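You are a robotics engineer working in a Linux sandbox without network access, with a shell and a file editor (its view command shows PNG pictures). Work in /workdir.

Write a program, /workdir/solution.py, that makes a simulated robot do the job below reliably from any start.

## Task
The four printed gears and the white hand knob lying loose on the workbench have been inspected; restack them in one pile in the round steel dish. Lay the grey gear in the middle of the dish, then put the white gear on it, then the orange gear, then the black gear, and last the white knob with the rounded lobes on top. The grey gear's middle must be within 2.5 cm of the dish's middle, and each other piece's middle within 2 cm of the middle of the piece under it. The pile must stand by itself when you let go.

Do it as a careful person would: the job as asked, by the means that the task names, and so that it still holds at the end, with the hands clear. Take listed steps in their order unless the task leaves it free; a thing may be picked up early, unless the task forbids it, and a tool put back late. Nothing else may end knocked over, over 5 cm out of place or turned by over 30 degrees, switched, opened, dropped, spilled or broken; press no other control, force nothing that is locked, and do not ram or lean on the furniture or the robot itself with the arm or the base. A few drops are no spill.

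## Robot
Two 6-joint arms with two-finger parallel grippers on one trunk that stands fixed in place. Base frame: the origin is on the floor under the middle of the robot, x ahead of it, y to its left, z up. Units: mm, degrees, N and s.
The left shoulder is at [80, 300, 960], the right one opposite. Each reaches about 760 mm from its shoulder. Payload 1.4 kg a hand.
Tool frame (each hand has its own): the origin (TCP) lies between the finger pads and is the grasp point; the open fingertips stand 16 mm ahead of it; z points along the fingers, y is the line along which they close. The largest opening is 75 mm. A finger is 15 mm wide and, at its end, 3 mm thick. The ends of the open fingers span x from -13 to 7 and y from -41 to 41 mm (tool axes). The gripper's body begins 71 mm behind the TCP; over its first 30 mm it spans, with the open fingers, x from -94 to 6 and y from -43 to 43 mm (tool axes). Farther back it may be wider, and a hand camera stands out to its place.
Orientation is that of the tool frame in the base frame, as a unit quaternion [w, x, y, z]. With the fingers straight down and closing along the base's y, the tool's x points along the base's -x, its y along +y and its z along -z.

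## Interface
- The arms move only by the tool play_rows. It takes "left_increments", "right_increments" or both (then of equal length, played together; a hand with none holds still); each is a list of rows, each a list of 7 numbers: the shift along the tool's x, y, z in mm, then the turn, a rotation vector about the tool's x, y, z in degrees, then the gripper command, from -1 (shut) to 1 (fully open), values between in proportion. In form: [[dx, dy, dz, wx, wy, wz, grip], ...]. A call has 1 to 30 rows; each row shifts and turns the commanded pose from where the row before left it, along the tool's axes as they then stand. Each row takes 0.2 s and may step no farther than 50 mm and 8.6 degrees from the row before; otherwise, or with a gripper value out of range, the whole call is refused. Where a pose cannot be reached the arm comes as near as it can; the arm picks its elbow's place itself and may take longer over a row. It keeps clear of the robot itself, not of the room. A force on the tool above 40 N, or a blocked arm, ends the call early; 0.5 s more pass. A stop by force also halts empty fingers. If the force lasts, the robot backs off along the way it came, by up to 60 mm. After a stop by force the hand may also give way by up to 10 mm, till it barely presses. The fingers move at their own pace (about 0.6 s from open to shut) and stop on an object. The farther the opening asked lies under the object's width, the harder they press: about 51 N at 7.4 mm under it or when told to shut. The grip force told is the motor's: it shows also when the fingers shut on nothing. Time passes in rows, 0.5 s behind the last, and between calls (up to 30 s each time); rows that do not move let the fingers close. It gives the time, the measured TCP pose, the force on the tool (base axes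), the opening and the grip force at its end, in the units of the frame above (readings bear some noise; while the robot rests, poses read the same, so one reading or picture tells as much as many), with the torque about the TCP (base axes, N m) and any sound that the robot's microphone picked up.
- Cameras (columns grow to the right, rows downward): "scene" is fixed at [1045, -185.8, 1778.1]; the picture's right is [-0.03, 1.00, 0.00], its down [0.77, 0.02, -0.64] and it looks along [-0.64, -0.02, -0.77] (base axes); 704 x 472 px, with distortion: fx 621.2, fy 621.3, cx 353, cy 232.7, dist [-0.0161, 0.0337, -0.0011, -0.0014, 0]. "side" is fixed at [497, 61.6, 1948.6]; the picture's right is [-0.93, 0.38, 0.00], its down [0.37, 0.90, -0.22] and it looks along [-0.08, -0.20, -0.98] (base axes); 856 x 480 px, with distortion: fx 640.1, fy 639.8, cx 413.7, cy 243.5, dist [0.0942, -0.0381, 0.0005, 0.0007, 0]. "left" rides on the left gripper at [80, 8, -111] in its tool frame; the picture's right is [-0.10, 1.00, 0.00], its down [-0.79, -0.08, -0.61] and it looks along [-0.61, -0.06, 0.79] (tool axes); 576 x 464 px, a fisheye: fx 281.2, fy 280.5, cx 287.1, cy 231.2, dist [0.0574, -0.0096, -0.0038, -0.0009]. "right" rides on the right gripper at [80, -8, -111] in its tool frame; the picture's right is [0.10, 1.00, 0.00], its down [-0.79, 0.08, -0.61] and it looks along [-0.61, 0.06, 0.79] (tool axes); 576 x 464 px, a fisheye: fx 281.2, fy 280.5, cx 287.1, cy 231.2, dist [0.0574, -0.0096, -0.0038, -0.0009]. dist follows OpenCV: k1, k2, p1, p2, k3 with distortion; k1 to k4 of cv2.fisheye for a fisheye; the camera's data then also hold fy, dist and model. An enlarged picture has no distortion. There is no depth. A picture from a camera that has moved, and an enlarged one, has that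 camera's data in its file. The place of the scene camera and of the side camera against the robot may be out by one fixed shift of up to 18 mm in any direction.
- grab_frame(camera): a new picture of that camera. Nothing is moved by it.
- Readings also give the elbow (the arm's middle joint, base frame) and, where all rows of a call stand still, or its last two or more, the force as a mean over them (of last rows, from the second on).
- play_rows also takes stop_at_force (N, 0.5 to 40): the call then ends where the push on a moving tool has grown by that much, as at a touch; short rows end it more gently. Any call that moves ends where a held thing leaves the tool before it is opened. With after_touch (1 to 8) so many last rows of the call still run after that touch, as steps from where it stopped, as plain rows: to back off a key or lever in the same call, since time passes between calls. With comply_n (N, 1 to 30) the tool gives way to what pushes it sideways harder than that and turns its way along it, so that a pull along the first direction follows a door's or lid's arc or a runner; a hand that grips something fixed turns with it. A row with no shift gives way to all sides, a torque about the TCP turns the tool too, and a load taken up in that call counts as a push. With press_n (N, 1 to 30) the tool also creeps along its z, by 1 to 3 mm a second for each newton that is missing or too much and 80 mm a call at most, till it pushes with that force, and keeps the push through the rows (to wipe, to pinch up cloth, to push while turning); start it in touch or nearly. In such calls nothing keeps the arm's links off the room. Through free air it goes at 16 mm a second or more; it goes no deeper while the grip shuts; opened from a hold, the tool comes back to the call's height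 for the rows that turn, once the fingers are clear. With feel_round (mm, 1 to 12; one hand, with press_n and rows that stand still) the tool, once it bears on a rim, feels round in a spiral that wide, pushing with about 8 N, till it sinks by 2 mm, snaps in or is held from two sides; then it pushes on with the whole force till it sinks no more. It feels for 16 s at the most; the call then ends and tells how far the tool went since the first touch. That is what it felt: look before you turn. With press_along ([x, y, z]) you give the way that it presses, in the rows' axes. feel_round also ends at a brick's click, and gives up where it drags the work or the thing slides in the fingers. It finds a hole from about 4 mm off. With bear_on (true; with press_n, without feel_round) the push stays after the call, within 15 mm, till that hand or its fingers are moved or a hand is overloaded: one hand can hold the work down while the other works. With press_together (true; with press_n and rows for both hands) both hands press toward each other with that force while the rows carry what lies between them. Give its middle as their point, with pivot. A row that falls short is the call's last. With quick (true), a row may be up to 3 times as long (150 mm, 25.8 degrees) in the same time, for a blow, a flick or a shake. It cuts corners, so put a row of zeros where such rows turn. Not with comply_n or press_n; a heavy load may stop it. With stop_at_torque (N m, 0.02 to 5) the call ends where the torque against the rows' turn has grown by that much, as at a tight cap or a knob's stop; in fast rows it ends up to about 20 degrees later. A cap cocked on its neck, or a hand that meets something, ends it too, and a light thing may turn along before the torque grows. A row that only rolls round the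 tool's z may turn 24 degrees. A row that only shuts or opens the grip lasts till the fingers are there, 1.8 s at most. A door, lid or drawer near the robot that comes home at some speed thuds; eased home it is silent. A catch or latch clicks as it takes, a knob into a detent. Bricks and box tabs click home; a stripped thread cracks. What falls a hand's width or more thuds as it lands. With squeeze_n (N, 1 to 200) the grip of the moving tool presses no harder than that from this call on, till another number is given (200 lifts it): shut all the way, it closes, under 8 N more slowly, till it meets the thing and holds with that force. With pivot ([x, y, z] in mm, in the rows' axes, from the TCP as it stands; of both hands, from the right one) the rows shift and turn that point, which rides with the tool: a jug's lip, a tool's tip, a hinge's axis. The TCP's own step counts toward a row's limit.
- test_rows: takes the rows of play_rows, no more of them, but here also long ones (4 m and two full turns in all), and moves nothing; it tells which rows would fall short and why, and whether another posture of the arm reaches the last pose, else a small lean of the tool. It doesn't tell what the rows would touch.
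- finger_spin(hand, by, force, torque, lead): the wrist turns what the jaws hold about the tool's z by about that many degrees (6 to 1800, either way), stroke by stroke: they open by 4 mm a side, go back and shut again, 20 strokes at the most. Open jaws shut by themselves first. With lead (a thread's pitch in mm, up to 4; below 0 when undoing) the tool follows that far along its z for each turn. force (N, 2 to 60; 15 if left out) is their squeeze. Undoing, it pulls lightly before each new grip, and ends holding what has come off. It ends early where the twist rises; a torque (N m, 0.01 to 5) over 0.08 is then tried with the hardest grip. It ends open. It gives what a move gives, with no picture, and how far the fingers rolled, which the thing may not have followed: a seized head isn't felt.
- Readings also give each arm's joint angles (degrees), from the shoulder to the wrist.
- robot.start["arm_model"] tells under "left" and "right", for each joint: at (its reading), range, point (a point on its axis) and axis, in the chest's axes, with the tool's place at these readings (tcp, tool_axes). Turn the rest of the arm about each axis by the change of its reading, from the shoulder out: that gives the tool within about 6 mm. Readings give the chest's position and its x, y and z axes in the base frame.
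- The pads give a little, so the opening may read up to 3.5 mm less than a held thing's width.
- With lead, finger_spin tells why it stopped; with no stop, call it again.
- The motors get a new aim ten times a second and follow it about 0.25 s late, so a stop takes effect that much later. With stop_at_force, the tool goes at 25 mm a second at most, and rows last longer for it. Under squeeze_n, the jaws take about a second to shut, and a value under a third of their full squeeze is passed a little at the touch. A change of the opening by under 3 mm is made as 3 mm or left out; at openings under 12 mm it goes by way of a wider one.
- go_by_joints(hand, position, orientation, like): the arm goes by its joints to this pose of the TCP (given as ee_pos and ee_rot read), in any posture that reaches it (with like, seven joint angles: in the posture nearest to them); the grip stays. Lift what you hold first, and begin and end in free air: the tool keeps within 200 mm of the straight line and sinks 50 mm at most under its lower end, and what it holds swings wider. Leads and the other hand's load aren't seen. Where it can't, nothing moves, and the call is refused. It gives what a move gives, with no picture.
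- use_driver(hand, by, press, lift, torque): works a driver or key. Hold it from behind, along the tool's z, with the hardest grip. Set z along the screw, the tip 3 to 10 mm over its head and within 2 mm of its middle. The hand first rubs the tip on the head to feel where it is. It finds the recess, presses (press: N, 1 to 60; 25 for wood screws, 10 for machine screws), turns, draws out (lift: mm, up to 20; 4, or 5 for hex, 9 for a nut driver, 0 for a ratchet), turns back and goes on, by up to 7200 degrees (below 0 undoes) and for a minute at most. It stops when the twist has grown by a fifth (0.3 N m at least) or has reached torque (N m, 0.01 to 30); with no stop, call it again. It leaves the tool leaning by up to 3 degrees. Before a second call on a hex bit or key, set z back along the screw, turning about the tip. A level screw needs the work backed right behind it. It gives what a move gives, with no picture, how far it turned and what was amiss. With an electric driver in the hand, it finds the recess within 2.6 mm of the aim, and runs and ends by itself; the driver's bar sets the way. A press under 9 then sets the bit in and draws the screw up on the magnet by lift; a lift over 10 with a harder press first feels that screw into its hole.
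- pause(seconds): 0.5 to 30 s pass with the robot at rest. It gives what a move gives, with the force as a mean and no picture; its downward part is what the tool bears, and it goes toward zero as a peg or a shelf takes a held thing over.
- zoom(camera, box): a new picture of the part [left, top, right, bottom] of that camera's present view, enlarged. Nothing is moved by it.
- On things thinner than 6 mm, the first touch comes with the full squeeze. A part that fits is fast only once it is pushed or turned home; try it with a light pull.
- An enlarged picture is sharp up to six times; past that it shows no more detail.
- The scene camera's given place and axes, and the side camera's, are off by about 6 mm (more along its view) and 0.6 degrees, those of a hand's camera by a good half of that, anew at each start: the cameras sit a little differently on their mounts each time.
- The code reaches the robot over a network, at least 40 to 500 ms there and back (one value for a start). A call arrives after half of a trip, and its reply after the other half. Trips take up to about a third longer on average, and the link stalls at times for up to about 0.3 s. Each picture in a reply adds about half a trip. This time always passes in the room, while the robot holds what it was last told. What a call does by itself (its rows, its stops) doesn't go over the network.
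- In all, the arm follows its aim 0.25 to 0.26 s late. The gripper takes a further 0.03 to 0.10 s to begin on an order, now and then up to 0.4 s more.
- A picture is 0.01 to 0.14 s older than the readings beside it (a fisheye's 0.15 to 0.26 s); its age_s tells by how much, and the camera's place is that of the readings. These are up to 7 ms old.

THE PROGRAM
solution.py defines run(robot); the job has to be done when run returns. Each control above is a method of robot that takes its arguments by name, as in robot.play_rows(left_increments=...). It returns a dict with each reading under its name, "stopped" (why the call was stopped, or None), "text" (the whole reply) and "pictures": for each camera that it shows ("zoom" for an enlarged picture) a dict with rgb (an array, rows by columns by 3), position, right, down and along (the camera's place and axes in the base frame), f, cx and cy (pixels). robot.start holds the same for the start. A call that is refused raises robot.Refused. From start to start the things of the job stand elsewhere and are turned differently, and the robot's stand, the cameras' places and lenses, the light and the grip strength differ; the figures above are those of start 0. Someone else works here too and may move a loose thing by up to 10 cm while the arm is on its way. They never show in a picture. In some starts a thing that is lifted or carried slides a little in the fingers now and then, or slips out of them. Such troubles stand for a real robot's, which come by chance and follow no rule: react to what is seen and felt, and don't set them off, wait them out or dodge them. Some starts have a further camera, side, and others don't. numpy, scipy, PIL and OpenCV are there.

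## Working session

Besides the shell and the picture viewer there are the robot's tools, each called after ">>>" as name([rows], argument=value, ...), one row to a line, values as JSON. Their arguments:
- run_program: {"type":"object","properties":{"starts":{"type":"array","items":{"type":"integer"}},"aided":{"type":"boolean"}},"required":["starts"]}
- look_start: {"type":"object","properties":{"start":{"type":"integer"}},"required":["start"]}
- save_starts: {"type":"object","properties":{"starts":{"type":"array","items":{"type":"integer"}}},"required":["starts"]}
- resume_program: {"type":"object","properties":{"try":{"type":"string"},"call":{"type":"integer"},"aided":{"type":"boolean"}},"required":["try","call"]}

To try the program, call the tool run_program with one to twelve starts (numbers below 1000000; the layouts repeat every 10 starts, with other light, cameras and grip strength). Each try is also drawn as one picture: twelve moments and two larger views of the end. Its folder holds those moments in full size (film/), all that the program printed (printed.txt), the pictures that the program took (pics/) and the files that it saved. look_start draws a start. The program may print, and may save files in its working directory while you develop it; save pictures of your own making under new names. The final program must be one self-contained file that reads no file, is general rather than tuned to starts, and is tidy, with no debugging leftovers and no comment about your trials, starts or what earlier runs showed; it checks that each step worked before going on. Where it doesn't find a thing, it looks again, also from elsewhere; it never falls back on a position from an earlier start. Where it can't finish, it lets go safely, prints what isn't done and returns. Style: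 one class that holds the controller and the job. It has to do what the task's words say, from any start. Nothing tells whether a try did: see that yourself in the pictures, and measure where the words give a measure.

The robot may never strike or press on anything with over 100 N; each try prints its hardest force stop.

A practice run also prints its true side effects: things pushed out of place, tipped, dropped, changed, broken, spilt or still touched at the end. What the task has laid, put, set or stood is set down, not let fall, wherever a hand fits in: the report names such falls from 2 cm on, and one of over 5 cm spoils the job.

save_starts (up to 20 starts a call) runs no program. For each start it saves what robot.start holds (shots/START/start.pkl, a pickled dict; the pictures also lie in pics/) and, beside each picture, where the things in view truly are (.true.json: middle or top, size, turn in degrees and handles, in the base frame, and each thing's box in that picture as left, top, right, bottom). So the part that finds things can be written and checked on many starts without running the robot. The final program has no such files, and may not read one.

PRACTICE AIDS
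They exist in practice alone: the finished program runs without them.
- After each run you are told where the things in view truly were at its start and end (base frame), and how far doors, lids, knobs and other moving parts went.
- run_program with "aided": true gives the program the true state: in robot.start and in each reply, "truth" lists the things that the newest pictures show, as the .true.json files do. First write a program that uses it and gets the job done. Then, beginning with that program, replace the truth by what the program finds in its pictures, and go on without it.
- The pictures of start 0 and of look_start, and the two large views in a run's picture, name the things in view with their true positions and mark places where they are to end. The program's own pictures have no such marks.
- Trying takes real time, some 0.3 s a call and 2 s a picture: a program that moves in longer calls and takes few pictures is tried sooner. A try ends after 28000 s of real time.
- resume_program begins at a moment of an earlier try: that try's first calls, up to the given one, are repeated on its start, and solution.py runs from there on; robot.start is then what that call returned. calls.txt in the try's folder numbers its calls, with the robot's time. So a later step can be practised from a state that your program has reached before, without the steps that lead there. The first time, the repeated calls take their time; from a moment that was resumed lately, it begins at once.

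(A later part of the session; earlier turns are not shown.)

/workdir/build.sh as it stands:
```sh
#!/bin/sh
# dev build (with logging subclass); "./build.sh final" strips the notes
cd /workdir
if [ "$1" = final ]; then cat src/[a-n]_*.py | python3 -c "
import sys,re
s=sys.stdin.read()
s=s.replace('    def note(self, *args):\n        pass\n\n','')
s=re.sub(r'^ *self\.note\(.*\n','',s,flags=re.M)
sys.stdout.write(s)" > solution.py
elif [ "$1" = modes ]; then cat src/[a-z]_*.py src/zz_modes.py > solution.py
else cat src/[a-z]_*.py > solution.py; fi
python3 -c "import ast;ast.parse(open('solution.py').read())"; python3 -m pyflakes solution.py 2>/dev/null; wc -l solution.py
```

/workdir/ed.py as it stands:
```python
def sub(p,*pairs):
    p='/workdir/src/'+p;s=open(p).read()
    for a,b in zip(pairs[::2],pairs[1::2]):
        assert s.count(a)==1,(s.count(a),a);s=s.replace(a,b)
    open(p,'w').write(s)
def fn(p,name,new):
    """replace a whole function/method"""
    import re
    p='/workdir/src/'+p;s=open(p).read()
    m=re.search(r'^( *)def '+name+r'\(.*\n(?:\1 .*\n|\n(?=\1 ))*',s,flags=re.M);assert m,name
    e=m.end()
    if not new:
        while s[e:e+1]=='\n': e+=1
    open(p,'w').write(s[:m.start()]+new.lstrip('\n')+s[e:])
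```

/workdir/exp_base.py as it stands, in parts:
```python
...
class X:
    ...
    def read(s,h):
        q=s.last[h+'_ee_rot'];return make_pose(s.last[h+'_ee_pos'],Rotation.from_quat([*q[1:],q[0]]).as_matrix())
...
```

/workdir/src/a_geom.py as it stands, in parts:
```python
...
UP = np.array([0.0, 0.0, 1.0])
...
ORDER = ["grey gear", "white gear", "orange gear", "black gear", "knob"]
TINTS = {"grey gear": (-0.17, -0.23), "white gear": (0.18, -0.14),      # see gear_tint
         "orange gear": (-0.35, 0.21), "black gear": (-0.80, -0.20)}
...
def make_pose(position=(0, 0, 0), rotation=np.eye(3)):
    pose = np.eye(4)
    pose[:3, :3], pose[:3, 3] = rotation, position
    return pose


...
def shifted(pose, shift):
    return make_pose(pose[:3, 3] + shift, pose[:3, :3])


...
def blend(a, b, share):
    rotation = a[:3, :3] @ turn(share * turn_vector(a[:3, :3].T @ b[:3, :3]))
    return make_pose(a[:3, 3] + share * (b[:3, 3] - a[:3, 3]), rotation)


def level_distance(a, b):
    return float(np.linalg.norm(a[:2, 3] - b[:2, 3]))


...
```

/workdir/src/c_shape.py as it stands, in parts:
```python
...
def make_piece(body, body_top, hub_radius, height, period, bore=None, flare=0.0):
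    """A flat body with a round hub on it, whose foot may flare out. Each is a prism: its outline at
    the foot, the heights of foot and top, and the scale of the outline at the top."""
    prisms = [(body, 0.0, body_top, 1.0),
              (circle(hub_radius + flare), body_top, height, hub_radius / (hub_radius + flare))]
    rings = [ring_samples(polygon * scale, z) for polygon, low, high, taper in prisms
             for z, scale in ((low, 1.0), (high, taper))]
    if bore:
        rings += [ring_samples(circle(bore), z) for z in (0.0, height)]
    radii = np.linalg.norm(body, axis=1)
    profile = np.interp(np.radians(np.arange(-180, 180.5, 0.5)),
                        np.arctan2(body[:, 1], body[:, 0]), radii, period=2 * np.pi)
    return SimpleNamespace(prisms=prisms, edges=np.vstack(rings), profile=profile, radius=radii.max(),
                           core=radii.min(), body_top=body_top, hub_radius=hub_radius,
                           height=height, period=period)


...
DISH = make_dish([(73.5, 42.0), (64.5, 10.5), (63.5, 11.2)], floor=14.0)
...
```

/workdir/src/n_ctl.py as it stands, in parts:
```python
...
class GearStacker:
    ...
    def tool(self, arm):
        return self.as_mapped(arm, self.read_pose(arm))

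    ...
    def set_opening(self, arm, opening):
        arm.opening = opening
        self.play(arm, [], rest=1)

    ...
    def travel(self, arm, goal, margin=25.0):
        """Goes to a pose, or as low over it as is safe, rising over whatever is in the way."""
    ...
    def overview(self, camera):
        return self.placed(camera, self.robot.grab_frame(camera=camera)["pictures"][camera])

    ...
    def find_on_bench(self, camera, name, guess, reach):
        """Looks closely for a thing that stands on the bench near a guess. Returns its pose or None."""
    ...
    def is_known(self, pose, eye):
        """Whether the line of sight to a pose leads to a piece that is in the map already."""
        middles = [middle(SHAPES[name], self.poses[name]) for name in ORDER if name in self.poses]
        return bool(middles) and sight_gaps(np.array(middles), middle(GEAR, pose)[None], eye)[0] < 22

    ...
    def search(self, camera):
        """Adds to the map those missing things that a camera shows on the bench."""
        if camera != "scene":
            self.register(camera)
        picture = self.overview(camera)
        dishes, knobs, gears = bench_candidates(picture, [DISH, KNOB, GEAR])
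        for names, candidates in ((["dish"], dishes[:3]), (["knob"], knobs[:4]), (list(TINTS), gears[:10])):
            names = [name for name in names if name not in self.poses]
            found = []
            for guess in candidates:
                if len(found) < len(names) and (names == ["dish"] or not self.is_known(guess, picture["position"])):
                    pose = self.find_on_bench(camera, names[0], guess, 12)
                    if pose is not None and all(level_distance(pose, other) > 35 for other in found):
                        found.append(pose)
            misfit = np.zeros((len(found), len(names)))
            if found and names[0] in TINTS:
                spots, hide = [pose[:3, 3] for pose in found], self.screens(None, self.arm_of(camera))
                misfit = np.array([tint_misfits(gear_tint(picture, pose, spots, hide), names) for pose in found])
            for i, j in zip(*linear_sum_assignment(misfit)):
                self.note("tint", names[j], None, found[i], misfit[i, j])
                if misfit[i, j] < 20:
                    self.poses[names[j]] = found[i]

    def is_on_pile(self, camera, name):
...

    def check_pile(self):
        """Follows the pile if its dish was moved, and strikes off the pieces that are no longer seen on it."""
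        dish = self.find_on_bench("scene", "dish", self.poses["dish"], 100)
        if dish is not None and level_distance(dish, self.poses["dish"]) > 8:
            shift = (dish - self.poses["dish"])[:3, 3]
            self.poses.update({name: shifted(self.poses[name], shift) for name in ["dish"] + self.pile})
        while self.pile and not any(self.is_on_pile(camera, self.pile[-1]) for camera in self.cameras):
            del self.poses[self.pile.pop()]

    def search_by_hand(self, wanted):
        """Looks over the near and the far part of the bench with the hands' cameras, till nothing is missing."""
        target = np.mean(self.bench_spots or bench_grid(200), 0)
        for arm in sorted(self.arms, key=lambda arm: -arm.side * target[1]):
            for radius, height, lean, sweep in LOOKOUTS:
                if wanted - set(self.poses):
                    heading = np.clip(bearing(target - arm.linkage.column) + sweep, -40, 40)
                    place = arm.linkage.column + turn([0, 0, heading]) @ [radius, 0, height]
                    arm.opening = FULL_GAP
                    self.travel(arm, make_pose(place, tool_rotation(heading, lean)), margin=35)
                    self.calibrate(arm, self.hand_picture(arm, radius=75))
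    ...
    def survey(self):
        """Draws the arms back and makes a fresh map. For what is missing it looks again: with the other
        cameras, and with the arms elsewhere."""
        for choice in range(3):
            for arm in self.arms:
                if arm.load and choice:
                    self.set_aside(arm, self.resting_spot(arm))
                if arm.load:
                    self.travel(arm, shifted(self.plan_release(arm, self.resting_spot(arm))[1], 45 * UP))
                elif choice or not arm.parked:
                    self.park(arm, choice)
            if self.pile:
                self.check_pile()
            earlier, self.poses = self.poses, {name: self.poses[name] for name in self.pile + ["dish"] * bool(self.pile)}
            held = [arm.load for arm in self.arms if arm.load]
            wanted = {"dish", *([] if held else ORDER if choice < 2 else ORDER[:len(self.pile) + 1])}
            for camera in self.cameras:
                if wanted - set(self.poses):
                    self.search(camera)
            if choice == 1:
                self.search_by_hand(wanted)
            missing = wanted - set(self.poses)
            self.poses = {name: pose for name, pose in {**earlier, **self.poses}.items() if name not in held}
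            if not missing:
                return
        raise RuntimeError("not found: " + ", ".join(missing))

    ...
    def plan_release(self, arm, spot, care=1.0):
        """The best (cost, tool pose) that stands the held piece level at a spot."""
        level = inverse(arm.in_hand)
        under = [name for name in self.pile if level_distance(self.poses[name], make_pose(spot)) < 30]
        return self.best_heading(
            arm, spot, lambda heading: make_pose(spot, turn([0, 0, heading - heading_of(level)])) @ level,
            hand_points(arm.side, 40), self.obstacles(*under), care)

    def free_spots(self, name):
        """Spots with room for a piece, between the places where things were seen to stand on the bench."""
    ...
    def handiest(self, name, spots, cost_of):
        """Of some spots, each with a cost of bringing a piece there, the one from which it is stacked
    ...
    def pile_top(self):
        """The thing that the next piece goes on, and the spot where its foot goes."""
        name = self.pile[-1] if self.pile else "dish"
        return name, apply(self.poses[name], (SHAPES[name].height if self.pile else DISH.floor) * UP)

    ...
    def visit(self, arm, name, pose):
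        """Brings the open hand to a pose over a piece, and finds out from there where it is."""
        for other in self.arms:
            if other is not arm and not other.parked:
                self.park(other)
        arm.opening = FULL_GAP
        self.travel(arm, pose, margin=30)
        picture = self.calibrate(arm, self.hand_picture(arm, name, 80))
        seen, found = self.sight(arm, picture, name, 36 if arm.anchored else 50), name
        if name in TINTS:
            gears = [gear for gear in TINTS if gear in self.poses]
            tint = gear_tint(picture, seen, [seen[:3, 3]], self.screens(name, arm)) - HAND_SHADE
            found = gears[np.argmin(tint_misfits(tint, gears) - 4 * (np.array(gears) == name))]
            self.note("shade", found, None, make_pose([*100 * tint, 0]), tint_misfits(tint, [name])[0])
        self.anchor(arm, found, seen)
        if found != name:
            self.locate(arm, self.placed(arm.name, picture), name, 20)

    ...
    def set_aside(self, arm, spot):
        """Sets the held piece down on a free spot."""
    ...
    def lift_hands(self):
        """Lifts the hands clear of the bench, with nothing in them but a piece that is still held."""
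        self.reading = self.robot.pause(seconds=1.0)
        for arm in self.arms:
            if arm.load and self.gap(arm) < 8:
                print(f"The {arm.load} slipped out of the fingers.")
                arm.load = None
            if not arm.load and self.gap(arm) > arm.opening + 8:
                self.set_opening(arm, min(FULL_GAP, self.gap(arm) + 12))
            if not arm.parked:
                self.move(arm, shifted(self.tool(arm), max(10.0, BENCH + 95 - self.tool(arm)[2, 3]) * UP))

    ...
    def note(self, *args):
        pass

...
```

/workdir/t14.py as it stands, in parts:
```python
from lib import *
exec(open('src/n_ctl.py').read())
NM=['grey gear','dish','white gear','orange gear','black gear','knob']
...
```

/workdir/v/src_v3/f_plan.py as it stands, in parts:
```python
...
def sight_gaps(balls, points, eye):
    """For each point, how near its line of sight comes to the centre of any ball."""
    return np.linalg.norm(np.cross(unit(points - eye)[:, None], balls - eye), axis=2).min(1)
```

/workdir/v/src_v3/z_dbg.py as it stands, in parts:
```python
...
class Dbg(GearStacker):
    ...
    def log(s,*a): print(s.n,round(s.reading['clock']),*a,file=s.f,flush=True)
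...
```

```bash
cd /workdir; cp -r src v/src_v4; python3 - <<'E'
from ed import *
fn('n_ctl.py','check_pile','''
    def check_pile(self):
        """Follows the pile if its dish was moved, and strikes off the pieces that are no longer seen on it.
        Returns what stands there: the dish, the pile, and the next piece if that has slipped onto it."""
        dish = self.find_on_bench("scene", "dish", self.poses["dish"], 100)
        if dish is not None and level_distance(dish, self.poses["dish"]) > 8:
            shift = (dish - self.poses["dish"])[:3, 3]
            self.poses.update({name: shifted(self.poses[name], shift) for name in ["dish"] + self.pile})
        top = make_pose(self.pile_top()[1])
        for name in ORDER[len(self.pile):][:1]:
            if name in self.poses and level_distance(self.poses[name], top) < 25:
                self.poses[name] = top
                if self.is_on_pile("scene", name):
                    return ["dish", *self.pile, name]
                del self.poses[name]
        while self.pile and not any(self.is_on_pile(camera, self.pile[-1]) for camera in self.cameras):
            del self.poses[self.pile.pop()]
        return ["dish", *self.pile] if self.pile else []
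''')
sub('n_ctl.py','''            if self.pile:
                self.check_pile()
            earlier, self.poses = self.poses, {name: self.poses[name] for name in self.pile + ["dish"] * bool(self.pile)}
''','''            kept = self.check_pile() if self.pile else []
            earlier, self.poses = self.poses, {name: self.poses[name] for name in kept}
''',
'''                print(f"The {arm.load} slipped out of the fingers.")
''','''                print(f"The {arm.load} slipped out of the fingers.")
                self.poses[arm.load] = self.tool(arm) @ arm.in_hand
''',
'''            found = []
            for guess in candidates:
                if len(found) < len(names) and (names == ["dish"] or not self.is_known(guess, picture["position"])):
                    pose = self.find_on_bench(camera, names[0], guess, 12)
                    if pose is not None and all(level_distance(pose, other) > 35 for other in found):
''','''            found, taken = [], [self.poses[name] for name in ORDER if name in self.poses and names != ["dish"]]
            for guess in candidates:
                if len(found) < len(names) and not (taken and self.is_known(guess, picture["position"])):
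                    pose = self.find_on_bench(camera, names[0], guess, 12)
                    if pose is not None and all(level_distance(pose, other) > 36 for other in found + taken):
''',
'return bool(middles) and sight_gaps(','return sight_gaps(')
sub('c_shape.py','''core=radii.min(), body_top=body_top, hub_radius=hub_radius,
                           height=height, period=period)''','''body_top=body_top, hub_radius=hub_radius, height=height, period=period)''')
E
cat > src/zz_modes.py <<'E'

GREYS=[(505,-297),(544,-22),(475,-361),(544,165),(487,-319),(465,-371),(481,-325),(554,-305),(553,-346),(524,-353)]
MODES={0:dict(hide=['white gear','knob','black gear']),1:dict(late={'white gear':0,'knob':1}),2:dict(late={'orange gear':1,'knob':0}),3:dict(late={'grey gear':0,'black gear':0}),
 5:dict(late={'white gear':1,'black gear':1}),6:dict(drop={'white gear':.75}),7:dict(drop={'orange gear':.6}),8:dict(drop={'knob':.6}),9:dict(drop={'black gear':.85})}
_Dbg=Dbg
class Dbg(_Dbg):
    def __init__(s,robot):
        super().__init__(robot);g=[t for t in s.truth if t['name']=='printed gear'][0]['centre'][:2]
        s.mode=MODES.get(int(np.argmin(np.linalg.norm(np.array(GREYS)-g,axis=1))),{});s.cameras=['scene']
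    def pick(s,name):
        if name in s.mode.get('drag',[]): s.mode['drag'].remove(name);return None
        arm=super().pick(name)
        if arm and name in s.mode.get('relay',[]):
            s.mode['relay'].remove(name);c,spot=s.handiest(name,s.free_spots(name),lambda spot:s.plan_release(arm,spot)[0]);s.note('relay',name,None,make_pose(spot),c);s.set_aside(arm,spot);return super().pick(name)
        return arm
    def draw_near(s,name): super().draw_near(name);s.overview('scene')
    def search(s,camera):
        super().search(camera)
        if camera in s.cameras and not s.pile:
            for n in s.mode.get('hide',[]): s.poses.pop(n,None)
    def look_down(s,arm,base,reach):
        late=s.mode.get('late',{})
        if arm.load in late:
            late[arm.load]-=1
            if late[arm.load]<0:
                del late[arm.load];s.set_opening(arm,30);s.set_opening(arm,0);raise RuntimeError('test drop')
        return super().look_down(arm,base,reach)
    def seat(s,arm):
        if s.mode.get('fail')==arm.load: raise RuntimeError('test')
        if arm.load in s.mode.get('drop',{}):
            k=s.mode['drop'].pop(arm.load);s.travel(arm,blend(shifted(s.tool(arm),40*UP),shifted(s.plan_release(arm,s.pile_top()[1],2.0)[1],32*UP),k))
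            s.set_opening(arm,30);s.set_opening(arm,0);raise RuntimeError('test drop')
        super().seat(arm)
E
./build.sh modes
```

```text
1457 solution.py
```

>>> run_program(starts=[40,51,42,53,45,46,57,48,49], aided=true)

```text
start 40: the program ran to its end; ended at 396 s after 245 calls; force stops 0; side effects: none; picture: runs/016_start40/film.png
truly, at the start (base frame, mm): printed gear middle [505.0, -297.0, 931.0], turned -49.0 degrees; scrap dish middle [419.0, -115.0, 941.0], turned 35.0 degrees; printed gear middle [565.0, -186.0, 931.0], turned -4.0 degrees; printed gear middle [501.0, 27.0, 931.0], turned -47.0 degrees; printed gear middle [669.0, -433.0, 931.0], turned 29.0 degrees; printed knob middle [593.0, -1.0, 934.0], turned -57.0 degrees; top bench drawer middle [631.0, -260.0, 743.0], slid to 0.0 (shut 0.0, open 380.0); middle bench drawer middle [631.0, -260.0, 603.0], slid to 0.0 (shut 0.0, open 380.0)
truly, at the end (base frame, mm): printed gear middle [418.0, -114.0, 945.0], turned -22.0 degrees; scrap dish middle [419.0, -115.0, 941.0], turned 35.0 degrees; printed gear middle [417.0, -114.0, 967.0], turned 11.0 degrees; printed gear middle [418.0, -115.0, 989.0], turned -64.0 degrees; printed gear middle [417.0, -114.0, 1011.0], turned 68.0 degrees; printed knob middle [417.0, -114.0, 1036.0], turned -76.0 degrees
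truly, parts that move: top bench drawer slides from 0 (shut) to 380 (open) mm: 0 at the start, 0 to 0 on the way, 0 at the end; middle bench drawer slides from 0 (shut) to 380 (open) mm: 0 at the start, 0 to 0 on the way, 0 at the end; cleaner pump slides from 0 (shut) to 13 (open) mm: -0 at the start, -0 to -0 on the way, -0 at the end
Setback: the black gear seems to have been moved.
Done: the pile stands in the dish.
pile 5 calls 245

start 51: the program ran to its end; ended at 437 s after 270 calls; force stops 0; side effects: none; picture: runs/016_start51/film.png
truly, at the start (base frame, mm): printed gear middle [544.0, -22.0, 931.0], turned -89.0 degrees; scrap dish middle [411.0, 88.0, 941.0], turned -40.0 degrees; printed gear middle [600.0, 47.0, 931.0], turned 125.0 degrees; printed gear middle [565.0, 203.0, 931.0], turned -109.0 degrees; printed gear middle [709.0, -140.0, 931.0], turned -161.0 degrees; printed knob middle [680.0, 228.0, 934.0], turned 175.0 degrees; cross screwdriver middle [675.0, 67.0, 719.0], turned -47.0 degrees; top bench drawer middle [666.0, -13.0, 743.0], slid to 0.0 (shut 0.0, open 380.0)
truly, at the end (base frame, mm): printed gear middle [410.0, 86.0, 945.0], turned -70.0 degrees; scrap dish middle [411.0, 88.0, 941.0], turned -40.0 degrees; printed gear middle [410.0, 87.0, 967.0], turned 142.0 degrees; printed gear middle [411.0, 87.0, 989.0], turned -129.0 degrees; printed gear middle [412.0, 88.0, 1011.0], turned -126.0 degrees; printed knob middle [412.0, 88.0, 1036.0], turned 152.0 degrees
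truly, parts that move: top bench drawer slides from 0 (shut) to 380 (open) mm: 0 at the start, 0 to 0 on the way, 0 at the end; middle bench drawer slides from 0 (shut) to 380 (open) mm: 0 at the start, 0 to 0 on the way, 0 at the end; cleaner pump slides from 0 (shut) to 13 (open) mm: -0 at the start, -0 to -0 on the way, -0 at the end
Setback: test drop.
The white gear slipped out of the fingers.
Setback: test drop.
The knob slipped out of the fingers.
Done: the pile stands in the dish.
pile 5 calls 270

start 42: the program ran to its end; ended at 402 s after 285 calls; force stops 0; side effects: none; picture: runs/016_start42/film.png
truly, at the start (base frame, mm): printed gear middle [475.0, -361.0, 931.0], turned -71.0 degrees; scrap dish middle [391.0, -234.0, 941.0], turned -123.0 degrees; printed gear middle [585.0, -205.0, 931.0], turned 94.0 degrees; printed gear middle [453.0, -21.0, 931.0], turned 11.0 degrees; printed gear middle [651.0, -403.0, 931.0], turned -33.0 degrees; printed knob middle [553.0, -79.0, 934.0], turned -6.0 degrees; top bench drawer middle [595.0, -296.0, 743.0], slid to 0.0 (shut 0.0, open 380.0); middle bench drawer middle [595.0, -296.0, 603.0], slid to 0.0 (shut 0.0, open 380.0)
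truly, at the end (base frame, mm): printed gear middle [448.0, -225.0, 945.0], turned -51.0 degrees; scrap dish middle [451.0, -225.0, 941.0], turned -125.0 degrees; printed gear middle [449.0, -224.0, 967.0], turned 95.0 degrees; printed gear middle [450.0, -224.0, 989.0], turned -13.0 degrees; printed gear middle [450.0, -224.0, 1011.0], turned -11.0 degrees; printed knob middle [450.0, -225.0, 1036.0], turned 5.0 degrees; pliers middle [494.0, -286.0, 712.0], turned -40.0 degrees
truly, parts that move: top bench drawer slides from 0 (shut) to 380 (open) mm: 0 at the start, 0 to 0 on the way, 0 at the end; middle bench drawer slides from 0 (shut) to 380 (open) mm: 0 at the start, 0 to 0 on the way, 0 at the end; cleaner pump slides from 0 (shut) to 13 (open) mm: -0 at the start, -0 to -0 on the way, -0 at the end
Setback: the dish is not where it was.
Setback: test drop.
The orange gear slipped out of the fingers.
Setback: test drop.
The knob slipped out of the fingers.
Done: the pile stands in the dish.
pile 5 calls 285

start 53: the program ran to its end; ended at 400 s after 165 calls; force stops 0; side effects: printed gear was let fall 4 cm into its place; picture: runs/016_start53/film.png
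truly, at the start (base frame, mm): printed gear middle [544.0, 165.0, 931.0], turned 146.0 degrees; scrap dish middle [479.0, 312.0, 941.0], turned 57.0 degrees; printed gear middle [697.0, 304.0, 931.0], turned 139.0 degrees; printed gear middle [559.0, 523.0, 931.0], turned 38.0 degrees; printed gear middle [672.0, 63.0, 931.0], turned -78.0 degrees; printed knob middle [617.0, 406.0, 934.0], turned 140.0 degrees
truly, at the end (base frame, mm): printed gear middle [483.0, 304.0, 945.0], turned 163.0 degrees; scrap dish middle [479.0, 312.0, 941.0], turned 57.0 degrees; printed gear middle [697.0, 304.0, 931.0], turned 139.0 degrees; printed gear middle [559.0, 523.0, 931.0], turned 38.0 degrees; printed gear middle [672.0, 63.0, 931.0], turned -78.0 degrees; printed knob middle [617.0, 406.0, 934.0], turned 140.0 degrees
truly, parts that move: top bench drawer slides from 0 (shut) to 380 (open) mm: 0 at the start, 0 to 0 on the way, 0 at the end; middle bench drawer slides from 0 (shut) to 380 (open) mm: 0 at the start, 0 to 0 on the way, 0 at the end
Setback: test drop.
The grey gear slipped out of the fingers.
Setback: the white gear seems to have been moved.
Setback: the white gear seems to have been moved.
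Setback: the white gear seems to have been moved.
Setback: the white gear seems to have been moved.
Setback: the white gear seems to have been moved.
Setback: the white gear seems to have been moved.
Setback: the white gear seems to have been moved.
Setback: the white gear seems to have been moved.
Setback: the white gear seems to have been moved.
Not done: still to be stacked: grey gear, white gear, orange gear, black gear, knob.
pile 0 calls 165

start 45: the program ran to its end; ended at 468 s after 276 calls; force stops 0; side effects: none; picture: runs/016_start45/film.png
truly, at the start (base frame, mm): printed gear middle [465.0, -371.0, 931.0], turned 54.0 degrees; scrap dish middle [362.0, -208.0, 941.0], turned -48.0 degrees; printed gear middle [556.0, -214.0, 931.0], turned 75.0 degrees; printed gear middle [545.0, 67.0, 931.0], turned 126.0 degrees; printed gear middle [677.0, -390.0, 931.0], turned 92.0 degrees; printed knob middle [533.0, -41.0, 934.0], turned 25.0 degrees; top bench drawer middle [595.0, -296.0, 743.0], slid to 0.0 (shut 0.0, open 380.0); middle bench drawer middle [595.0, -296.0, 603.0], slid to 0.0 (shut 0.0, open 380.0)
truly, at the end (base frame, mm): printed gear middle [361.0, -209.0, 945.0], turned 81.0 degrees; scrap dish middle [362.0, -208.0, 941.0], turned -48.0 degrees; printed gear middle [362.0, -210.0, 967.0], turned 84.0 degrees; printed gear middle [363.0, -211.0, 989.0], turned 108.0 degrees; printed gear middle [364.0, -211.0, 1011.0], turned 117.0 degrees; printed knob middle [365.0, -211.0, 1036.0], turned 39.0 degrees
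truly, parts that move: top bench drawer slides from 0 (shut) to 380 (open) mm: 0 at the start, 0 to 0 on the way, 0 at the end; middle bench drawer slides from 0 (shut) to 380 (open) mm: 0 at the start, 0 to 0 on the way, 0 at the end; cleaner pump slides from 0 (shut) to 13 (open) mm: -0 at the start, -0 to -0 on the way, -0 at the end; desk lamp switch slides from 0 (shut) to 2 (open) mm: -0 at the start, -0 to -0 on the way, -0 at the end
Setback: test drop.
The white gear slipped out of the fingers.
Setback: test drop.
The black gear slipped out of the fingers.
Done: the pile stands in the dish.
pile 5 calls 276

start 46: the program ran to its end; ended at 2319 s after 1125 calls; force stops 0; side effects: none; picture: runs/016_start46/film.png
truly, at the start (base frame, mm): printed gear middle [481.0, -325.0, 931.0], turned -135.0 degrees; scrap dish middle [375.0, -208.0, 941.0], turned -137.0 degrees; printed gear middle [547.0, -275.0, 931.0], turned -23.0 degrees; printed gear middle [491.0, -78.0, 931.0], turned -6.0 degrees; printed gear middle [634.0, -455.0, 931.0], turned 93.0 degrees; printed knob middle [594.0, -49.0, 934.0], turned -132.0 degrees; top bench drawer middle [595.0, -296.0, 743.0], slid to 0.0 (shut 0.0, open 380.0); middle bench drawer middle [595.0, -296.0, 603.0], slid to 0.0 (shut 0.0, open 380.0)
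truly, at the end (base frame, mm): printed gear middle [374.0, -209.0, 945.0], turned -108.0 degrees; scrap dish middle [375.0, -208.0, 941.0], turned -137.0 degrees; printed gear middle [411.0, -225.0, 965.0], turned -13.0 degrees; printed gear middle [491.0, -78.0, 931.0], turned -6.0 degrees; printed gear middle [634.0, -455.0, 931.0], turned 93.0 degrees; printed knob middle [594.0, -49.0, 934.0], turned -132.0 degrees; pliers middle [494.0, -286.0, 712.0], turned -40.0 degrees; top bench drawer middle [595.0, -296.0, 743.0], slid to 0.0 (shut 0.0, open 380.0)
truly, parts that move: top bench drawer slides from 0 (shut) to 380 (open) mm: 0 at the start, 0 to 0 on the way, 0 at the end; middle bench drawer slides from 0 (shut) to 380 (open) mm: 0 at the start, 0 to 0 on the way, 0 at the end
Setback: the grey gear is not where it was.
Setback: test drop.
The white gear slipped out of the fingers.
Setback: not found: white gear.
Setback: not found: white gear.
Setback: not found: white gear.
Setback: not found: white gear.
Setback: not found: white gear.
Setback: not found: white gear.
Setback: not found: white gear.
Setback: not found: white gear.
Not done: still to be stacked: white gear, orange gear, black gear, knob.
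pile 1 calls 1125

start 57: the program ran to its end; ended at 2350 s after 1175 calls; force stops 0; side effects: none; picture: runs/016_start57/film.png
truly, at the start (base frame, mm): printed gear middle [554.0, -305.0, 931.0], turned -153.0 degrees; scrap dish middle [443.0, -159.0, 941.0], turned -54.0 degrees; printed gear middle [609.0, -244.0, 931.0], turned -46.0 degrees; printed gear middle [527.0, -36.0, 931.0], turned 112.0 degrees; printed gear middle [704.0, -374.0, 931.0], turned 157.0 degrees; printed knob middle [651.0, -28.0, 934.0], turned 47.0 degrees; top bench drawer middle [666.0, -296.0, 743.0], slid to 0.0 (shut 0.0, open 380.0)
truly, at the end (base frame, mm): printed gear middle [443.0, -160.0, 945.0], turned -144.0 degrees; scrap dish middle [443.0, -159.0, 941.0], turned -54.0 degrees; printed gear middle [442.0, -162.0, 967.0], turned -42.0 degrees; printed gear middle [470.0, -116.0, 963.0], turned 122.0 degrees; printed gear middle [704.0, -374.0, 931.0], turned 157.0 degrees; printed knob middle [651.0, -28.0, 934.0], turned 47.0 degrees
truly, parts that move: top bench drawer slides from 0 (shut) to 380 (open) mm: 0 at the start, 0 to 0 on the way, 0 at the end; middle bench drawer slides from 0 (shut) to 380 (open) mm: 0 at the start, 0 to 0 on the way, 0 at the end; cleaner pump slides from 0 (shut) to 13 (open) mm: -0 at the start, -0 to -0 on the way, -0 at the end
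Setback: the white gear is not where it was.
Setback: test drop.
The orange gear slipped out of the fingers.
Setback: not found: orange gear.
Setback: not found: orange gear.
Setback: not found: orange gear.
Setback: not found: orange gear.
Setback: not found: orange gear.
Setback: not found: orange gear.
Setback: not found: orange gear.
Setback: not found: orange gear.
Not done: still to be stacked: orange gear, black gear, knob.
pile 2 calls 1175

start 48: the program ran to its end; ended at 324 s after 233 calls; force stops 0; side effects: none; picture: runs/016_start48/film.png
truly, at the start (base frame, mm): printed gear middle [553.0, -346.0, 931.0], turned 123.0 degrees; scrap dish middle [461.0, -165.0, 941.0], turned -56.0 degrees; printed gear middle [665.0, -231.0, 931.0], turned 93.0 degrees; printed gear middle [542.0, 2.0, 931.0], turned 49.0 degrees; printed gear middle [645.0, -383.0, 931.0], turned 76.0 degrees; printed knob middle [634.0, -6.0, 934.0], turned 129.0 degrees; top bench drawer middle [666.0, -296.0, 743.0], slid to 0.0 (shut 0.0, open 380.0)
truly, at the end (base frame, mm): printed gear middle [458.0, -165.0, 945.0], turned 148.0 degrees; scrap dish middle [461.0, -165.0, 941.0], turned -56.0 degrees; printed gear middle [459.0, -164.0, 967.0], turned 93.0 degrees; printed gear middle [460.0, -164.0, 989.0], turned 49.0 degrees; printed gear middle [461.0, -164.0, 1011.0], turned 102.0 degrees; printed knob middle [461.0, -164.0, 1036.0], turned -155.0 degrees
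truly, parts that move: top bench drawer slides from 0 (shut) to 380 (open) mm: 0 at the start, 0 to 0 on the way, 0 at the end; middle bench drawer slides from 0 (shut) to 380 (open) mm: 0 at the start, 0 to 0 on the way, 0 at the end; cleaner pump slides from 0 (shut) to 13 (open) mm: -0 at the start, -0 to -0 on the way, -0 at the end; desk lamp switch slides from 0 (shut) to 2 (open) mm: -0 at the start, -0 to -0 on the way, -0 at the end
Setback: test drop.
The knob slipped out of the fingers.
Done: the pile stands in the dish.
pile 5 calls 233

start 49: the program ran to its end; ended at 489 s after 274 calls; force stops 0; side effects: none; picture: runs/016_start49/film.png
truly, at the start (base frame, mm): printed gear middle [524.0, -353.0, 931.0], turned -23.0 degrees; scrap dish middle [392.0, -142.0, 941.0], turned 45.0 degrees; printed gear middle [602.0, -252.0, 931.0], turned -71.0 degrees; printed gear middle [468.0, -33.0, 931.0], turned 137.0 degrees; printed gear middle [654.0, -425.0, 931.0], turned 111.0 degrees; printed knob middle [580.0, -16.0, 934.0], turned 10.0 degrees; top bench drawer middle [595.0, -296.0, 743.0], slid to 0.0 (shut 0.0, open 380.0); middle bench drawer middle [595.0, -296.0, 603.0], slid to 0.0 (shut 0.0, open 380.0)
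truly, at the end (base frame, mm): printed gear middle [391.0, -143.0, 945.0], turned 9.0 degrees; scrap dish middle [392.0, -142.0, 941.0], turned 45.0 degrees; printed gear middle [391.0, -143.0, 967.0], turned -55.0 degrees; printed gear middle [391.0, -143.0, 989.0], turned 118.0 degrees; printed gear middle [435.0, -194.0, 973.0], turned 143.0 degrees; printed knob middle [580.0, -16.0, 934.0], turned 10.0 degrees
truly, parts that move: top bench drawer slides from 0 (shut) to 380 (open) mm: 0 at the start, 0 to 0 on the way, 0 at the end; middle bench drawer slides from 0 (shut) to 380 (open) mm: 0 at the start, 0 to 0 on the way, 0 at the end; cleaner pump slides from 0 (shut) to 13 (open) mm: -0 at the start, -0 to -0 on the way, -0 at the end
Setback: the white gear is not where it was.
Setback: test drop.
The black gear slipped out of the fingers.
Setback: the black gear is not where it was.
Setback: the black gear is not where it was.
Setback: the black gear is not where it was.
Setback: the black gear is not where it was.
Setback: the black gear is not where it was.
Setback: the black gear is not where it was.
Setback: the black gear is not where it was.
Setback: the black gear is not where it was.
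Not done: still to be stacked: black gear, knob.
pile 3 calls 274
```

```bash
cd /workdir; grep -v "nudge\|  move" runs/016_start53/log.txt | sed -n '/test drop/,$p' | cut -c1-170 | head -44; grep TRUTH runs/016_start{46,57,49}/log.txt | awk -F: '{a[$1]=$2} END{for(k in a) print k,a[k]}'; ls runs/016_start46/film; grep -l "slipped" runs/0*/printed.txt
```

```text
34 72 SETBACK RuntimeError: test drop
35 72 TRUTH [(483, 304, 945, 0), (479, 312, 941, 0), (697, 304, 931, 0), (559, 523, 931, 0), (672, 63, 931, 0), (617, 406, 934, 0)]
39 82 TRUTH [(483, 304, 945, 0), (479, 312, 941, 0), (697, 304, 931, 0), (559, 523, 931, 0), (672, 63, 931, 0), (617, 406, 934, 0)]
40 82 bench dish [479.4 306.2 911.9] 0.64  #10
40 82 tint dish [475.7 309.8 920. ] 0.0  
41 82 bench knob [618.6 397.8 910.9] 0.57  #11
41 82 tint knob [613.4 401.1 920. ] 0.0  
42 82 bench grey gear [699.7 294.1 908. ] 0.72  #12
43 82 bench grey gear [485.5 295.8 920.8] 0.67  #13
44 82 bench grey gear [669.3  56.9 911.1] 0.74  #14
45 82 bench grey gear [564.1 513.8 909.2] 0.65  #15
45 82 tint white gear [692.1 299.5 920. ] 0.32  
45 82 tint grey gear [479.5 301.8 934. ] 0.11  
45 82 tint black gear [663.9  62.8 920. ] 0.14  
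45 82 tint orange gear [558.5 516.7 920. ] 0.41  
45 82 plan grey gear [475.3 301.8 962.7] 0.48 lean 28 head 0 
48 102 fingers None [0. 0. 0.] 0.81  
48 102 locate grey gear [475.5 306.3 933. ] 0.68 d [-4.   4.5 -1. ] tilt [0.1 0.2] #16
48 102 shade white gear [-3.  -2.3  0. ] 28.16  
48 102 SETBACK RuntimeError: the white gear seems to have been moved
49 102 TRUTH [(483, 304, 945, 0), (479, 312, 941, 0), (697, 304, 931, 0), (559, 523, 931, 0), (672, 63, 931, 0), (617, 406, 934, 0)]
53 116 TRUTH [(483, 304, 945, 0), (479, 312, 941, 0), (697, 304, 931, 0), (559, 523, 931, 0), (672, 63, 931, 0), (617, 406, 934, 0)]
54 116 bench dish [479.3 306.3 912.1] 0.64  #17
54 116 tint dish [475.7 309.8 920. ] 0.0  
55 116 bench knob [618.7 397.7 910.7] 0.58  #18
55 116 tint knob [613.4 401.1 920. ] 0.0  
56 116 bench grey gear [699.6 294.1 908.1] 0.72  #19
57 116 bench grey gear [485.5 295.8 920.8] 0.67  #20
58 116 bench grey gear [669.3  57.  911.1] 0.74  #21
59 116 bench grey gear [563.9 513.9 909.4] 0.65  #22
59 116 tint white gear [692.1 299.5 920. ] 0.28  
59 116 tint grey gear [479.5 301.8 934. ] 0.11  
59 116 tint black gear [663.9  62.8 920. ] 0.39  
59 116 tint orange gear [558.5 516.7 920. ] 0.35  
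59 116 plan grey gear [475.3 301.8 962.7] 0.48 lean 28 head 0 
62 137 fingers None [ 0.   0.1 -0.1] 0.81  
62 137 locate grey gear [475.5 306.3 933. ] 0.68 d [-4.   4.5 -1. ] tilt [0.  0.3] #23
62 137 shade white gear [ 0.1 -2.   0. ] 29.73  
62 137 SETBACK RuntimeError: the white gear seems to have been moved
63 137 TRUTH [(483, 304, 945, 0), (479, 312, 941, 0), (697, 304, 931, 0), (559, 523, 931, 0), (672, 63, 931, 0), (617, 406, 934, 0)]
67 150 TRUTH [(483, 304, 945, 0), (479, 312, 941, 0), (697, 304, 931, 0), (559, 523, 931, 0), (672, 63, 931, 0), (617, 406, 934, 0)]
68 150 bench dish [479.3 306.2 912. ] 0.64  #24
68 150 tint dish [475.7 309.8 920. ] 0.0  
69 150 bench knob [618.5 397.8 911. ] 0.57  #25
runs/016_start46/log.txt 1122 2295 TRUTH [(374, -209, 945, 0), (375, -208, 941, 0), (411, -225, 965, 16), (491, -78, 931, 0), (634, -455, 931, 0), (594, -49, 934, 0)]
runs/016_start49/log.txt 270 475 TRUTH [(391, -143, 945, 0), (392, -142, 941, 0), (391, -143, 967, 0), (391, -143, 989, 0), (435, -194, 973, 0), (580, -16, 934, 0)]
runs/016_start57/log.txt 1172 2329 TRUTH [(443, -160, 945, 0), (443, -159, 941, 0), (442, -162, 967, 0), (470, -116, 963, 46), (704, -374, 931, 0), (651, -28, 934, 0)]
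00_0s.png
01_89s.png
02_206s.png
03_598s.png
04_797s.png
05_1080s.png
06_1326s.png
07_1431s.png
08_1699s.png
09_1996s.png
10_2176s.png
11_2319s.png
runs/014_start32/printed.txt
runs/014_start38/printed.txt
runs/014_start39/printed.txt
runs/016_start42/printed.txt
runs/016_start45/printed.txt
runs/016_start46/printed.txt
runs/016_start48/printed.txt
runs/016_start49/printed.txt
runs/016_start51/printed.txt
runs/016_start53/printed.txt
runs/016_start57/printed.txt
```

```bash
cd /workdir; python3 - <<'E'
import re,glob,numpy as np
V=lambda s:np.array(s.split(),float)
sh=[];n=0
for f in sorted(glob.glob('runs/01[0-6]_*/log.txt')):
    T=open(f).read();prev=None;n+=1
    for m in re.finditer(r'(\d+) (\d+) load (.*?) \[(.*?)\] (\S+) inhand \[(.*?)\] tilt \[(.*?)\] gap (\S+)|(\d+) \d+ grip ',T):
        if m[9]: prev=None;k=0;continue
        if float(m[5])<.4: continue
        ih=V(m[6]);k+=1
        if prev is not None and np.linalg.norm(ih-prev)>2: print(f[5:16],m[1],m[3],k,prev,ih,m[7])
        prev=ih
    for m in re.finditer(r'shade (.*?) \[(.*?)\] (\S+)',T): sh.append((float(m[3]),f[5:16],m[1],m[2]))
print(n,len(sh));print([s for s in sorted(sh)[::-1] if '016_start53' not in s[1]][:10])
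E
grep -n -B12 -A2 "SETBACK" runs/014_start38/log.txt | cut -c1-260 | grep -v TRUTH | grep -B12 -A1 "stopped\|not seen"
```

```text
012_start1/ 209 knob 2 [ 4.7  0.1 13.9] [ 5.9 -1.  15.5]  6.3 10.5
012_start1/ 213 knob 3 [ 5.9 -1.  15.5] [ 6.9  0.1 13.5] -3.   0.8
012_start1/ 233 knob 5 [ 7.2  0.5 13.1] [ 8.5  0.8 11.1] -1.3 -4.1
012_start1/ 239 knob 6 [ 8.5  0.8 11.1] [ 6.8  1.4 13.5] -0.5 -0.8
012_start1/ 247 knob 7 [ 6.8  1.4 13.5] [ 3.4  0.6 15.4]  -4.5 -10.6
012_start1/ 261 knob 9 [ 3.4 -0.6 15.5] [ 1.3 -1.7 20.4] -0.1  1.3
012_start1/ 268 knob 10 [ 1.3 -1.7 20.4] [ 2.9  0.5 16.3] 1.7 0.2
012_start11 183 knob 2 [ 4.4 -6.6 13.6] [ 2.7 -6.6 16.3]  1.6 -0.5
012_start11 193 knob 4 [ 3.1 -7.7 16. ] [ 4.9 -8.2 13.6] 1.3 2.2
012_start9/ 183 knob 2 [ 3.9  0.  15.2] [ 2.2 -0.5 17. ] -1.9 -0.1
013_start20 200 knob 2 [ 3.2 -2.2 13.7] [ 0.4 -1.4 17.3] -1.4 -1.4
013_start20 211 knob 4 [ 0.9 -1.3 16.5] [ 2.3 -1.3 14.8] -2.2 -1.1
013_start25 194 knob 4 [ 4.1 -0.  15.5] [ 2.4  0.6 18.1]  0.9 -1.5
013_start6/ 143 black gear 2 [ 4.2  0.1 11.5] [ 5.8  0.  13.3] -0.1 -1.4
014_start32 238 knob 2 [ 2.6  0.  15.3] [ 3.4  0.  13.3]  1.5 -0.7
014_start35 275 knob 4 [ 4.3  0.1 14. ] [ 2.9  0.5 16.1] 0.7 0.4
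44 127
[(34.35, '014_start34', 'white gear', ' 46.  -12.6   0. '), (34.16, '014_start34', 'white gear', ' 45.6 -12.4   0. '), (34.1, '014_start34', 'white gear', ' 45.9 -12.7   0. '), (33.76, '014_start34', 'white gear', ' 45.8 -12.9   0. '), (33.75, '014_start34', 'white gear', ' 45.4 -12.7   0. '), (33.39, '014_start34', 'white gear', ' 45.8 -13.2   0. '), (32.48, '014_start39', 'grey gear', '-34.8  -1.    0. '), (32.2, '016_start45', 'orange gear', '-54.3   1.    0. '), (27.24, '016_start51', 'white gear', '27.6  6.6  0. '), (24.18, '016_start42', 'orange gear', '21.3 26.9  0. ')]
66-58 107    nudge [-0.3  0.  -3. ] got [-1.3  0.5 -5.9] F [-2.2, -0.2, -1.7] J3 53.3
67-60 108 locate white gear [ 661.2 -229.8  919.9] 0.58 d [-0.1  0.4 -0.1] tilt [-0. -0.] #20
68-60 108 grip white gear [14.6  0.1 24.5] 0.9  
69-62 112    nudge [ 0.  0. 13.] got [-0.5  0.8  9.7] F [-2.2, -1.0, -2.2] J3 51.1
70-64 114 load white gear [ 660.8 -229.3  929.6] 0.62 inhand [ 2.4  0.2 12.7] tilt [-0.1  0.1] gap 22.6 #21
71-64 114 direct white gear [0. 0. 0.] 0.31  
72-65 119   move right [ 592.9 -212.5 1004.7] err [-0.9 -1.6 -9.8 -0.2  1.6  0.3]
73:67 122 SETBACK RuntimeError: test drop
75-70 126   move right [ 592.  -213.8 1015. ] err [-1.1 -1.4  0.6 -0.  -0.1 -0.2]
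--
102-91 168 locate white gear [ 600.8 -214.4  919.7] 0.61 d [ 0.4 -0.1 -0.3] tilt [ 0. -0.] #30
103-91 168 grip white gear [12.9  0.1 27.4] 0.7  
104-93 170 STOPPED stopped in row 3 (right hand): the held thing left the tool; the commanded pose is now the measured one clock: 172.4
105-left_ee_pos: [280.6, 455.9, 1030.2]
106-left_ee_rot: [0.121, -0.298, 0.946, 0.04]
107-left_ft_force: [-0.2, 0.7, 0.1]
108-left_moment: [0.01, -0.06, -0.04]
109-left_finger_gap: 75.1
110-left_finger_force: 0.0
111-left_joint angles: [-35.1, -3.3, 0.0, 95.6, 73.0, 90.2, -0.2]
112-left_elbow: [64.0, 303.0, 1224.0]
113-ri
114:93 172 SETBACK RuntimeError: the right arm stopped: stopped in row 3 (right hand): the held thing left the tool; the commanded pose is now the measured one
116-96 177   move right [ 594.2 -216.5 1015. ] err [-0.6  0.2  3.6  0.2 -0.5  0.1]
```

```bash
cd /workdir; python3 - <<'E'
from ed import *
sub('n_ctl.py','''        if name in TINTS:
            gears =''','''        if name in TINTS and level_distance(self.poses[name], self.poses["dish"]) > DISH.radius + 60:
            gears =''','''"""Brings the open hand to a pose over a piece, and finds out from there where it is."""''',
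'''"""Brings the open hand to a pose over a piece, and finds out from there where it is. Which gear it
        sees is told by the tint, where there is wood around to compare it with."""''')
import re,glob,numpy as np
sh=[]
for f in sorted(glob.glob('runs/01[235]_*/log.txt')):
    for m in re.finditer(r'shade (.*?) \[(.*?)\] (\S+)',open(f).read()): sh.append((float(m[3]),f[5:16],m[1],m[2]))
print(len(sh),sorted(sh)[::-1][:8])
E
./build.sh
```

```text
26 [(7.92, '015_start41', 'orange gear', '-4.8 26.   0. '), (5.39, '015_start44', 'black gear', '-107.9  -19.9    0. '), (5.11, '015_start40', 'orange gear', '-44.7  29.4   0. '), (5.07, '015_start44', 'orange gear', '-42.   29.7   0. '), (4.55, '015_start43', 'orange gear', '-47.9  28.4   0. '), (3.69, '015_start43', 'white gear', ' 40.9 -14.9   0. '), (3.36, '015_start47', 'orange gear', '-26.5  27.8   0. '), (3.2, '015_start43', 'white gear', ' 39.5 -13.7   0. ')]
1425 solution.py
```

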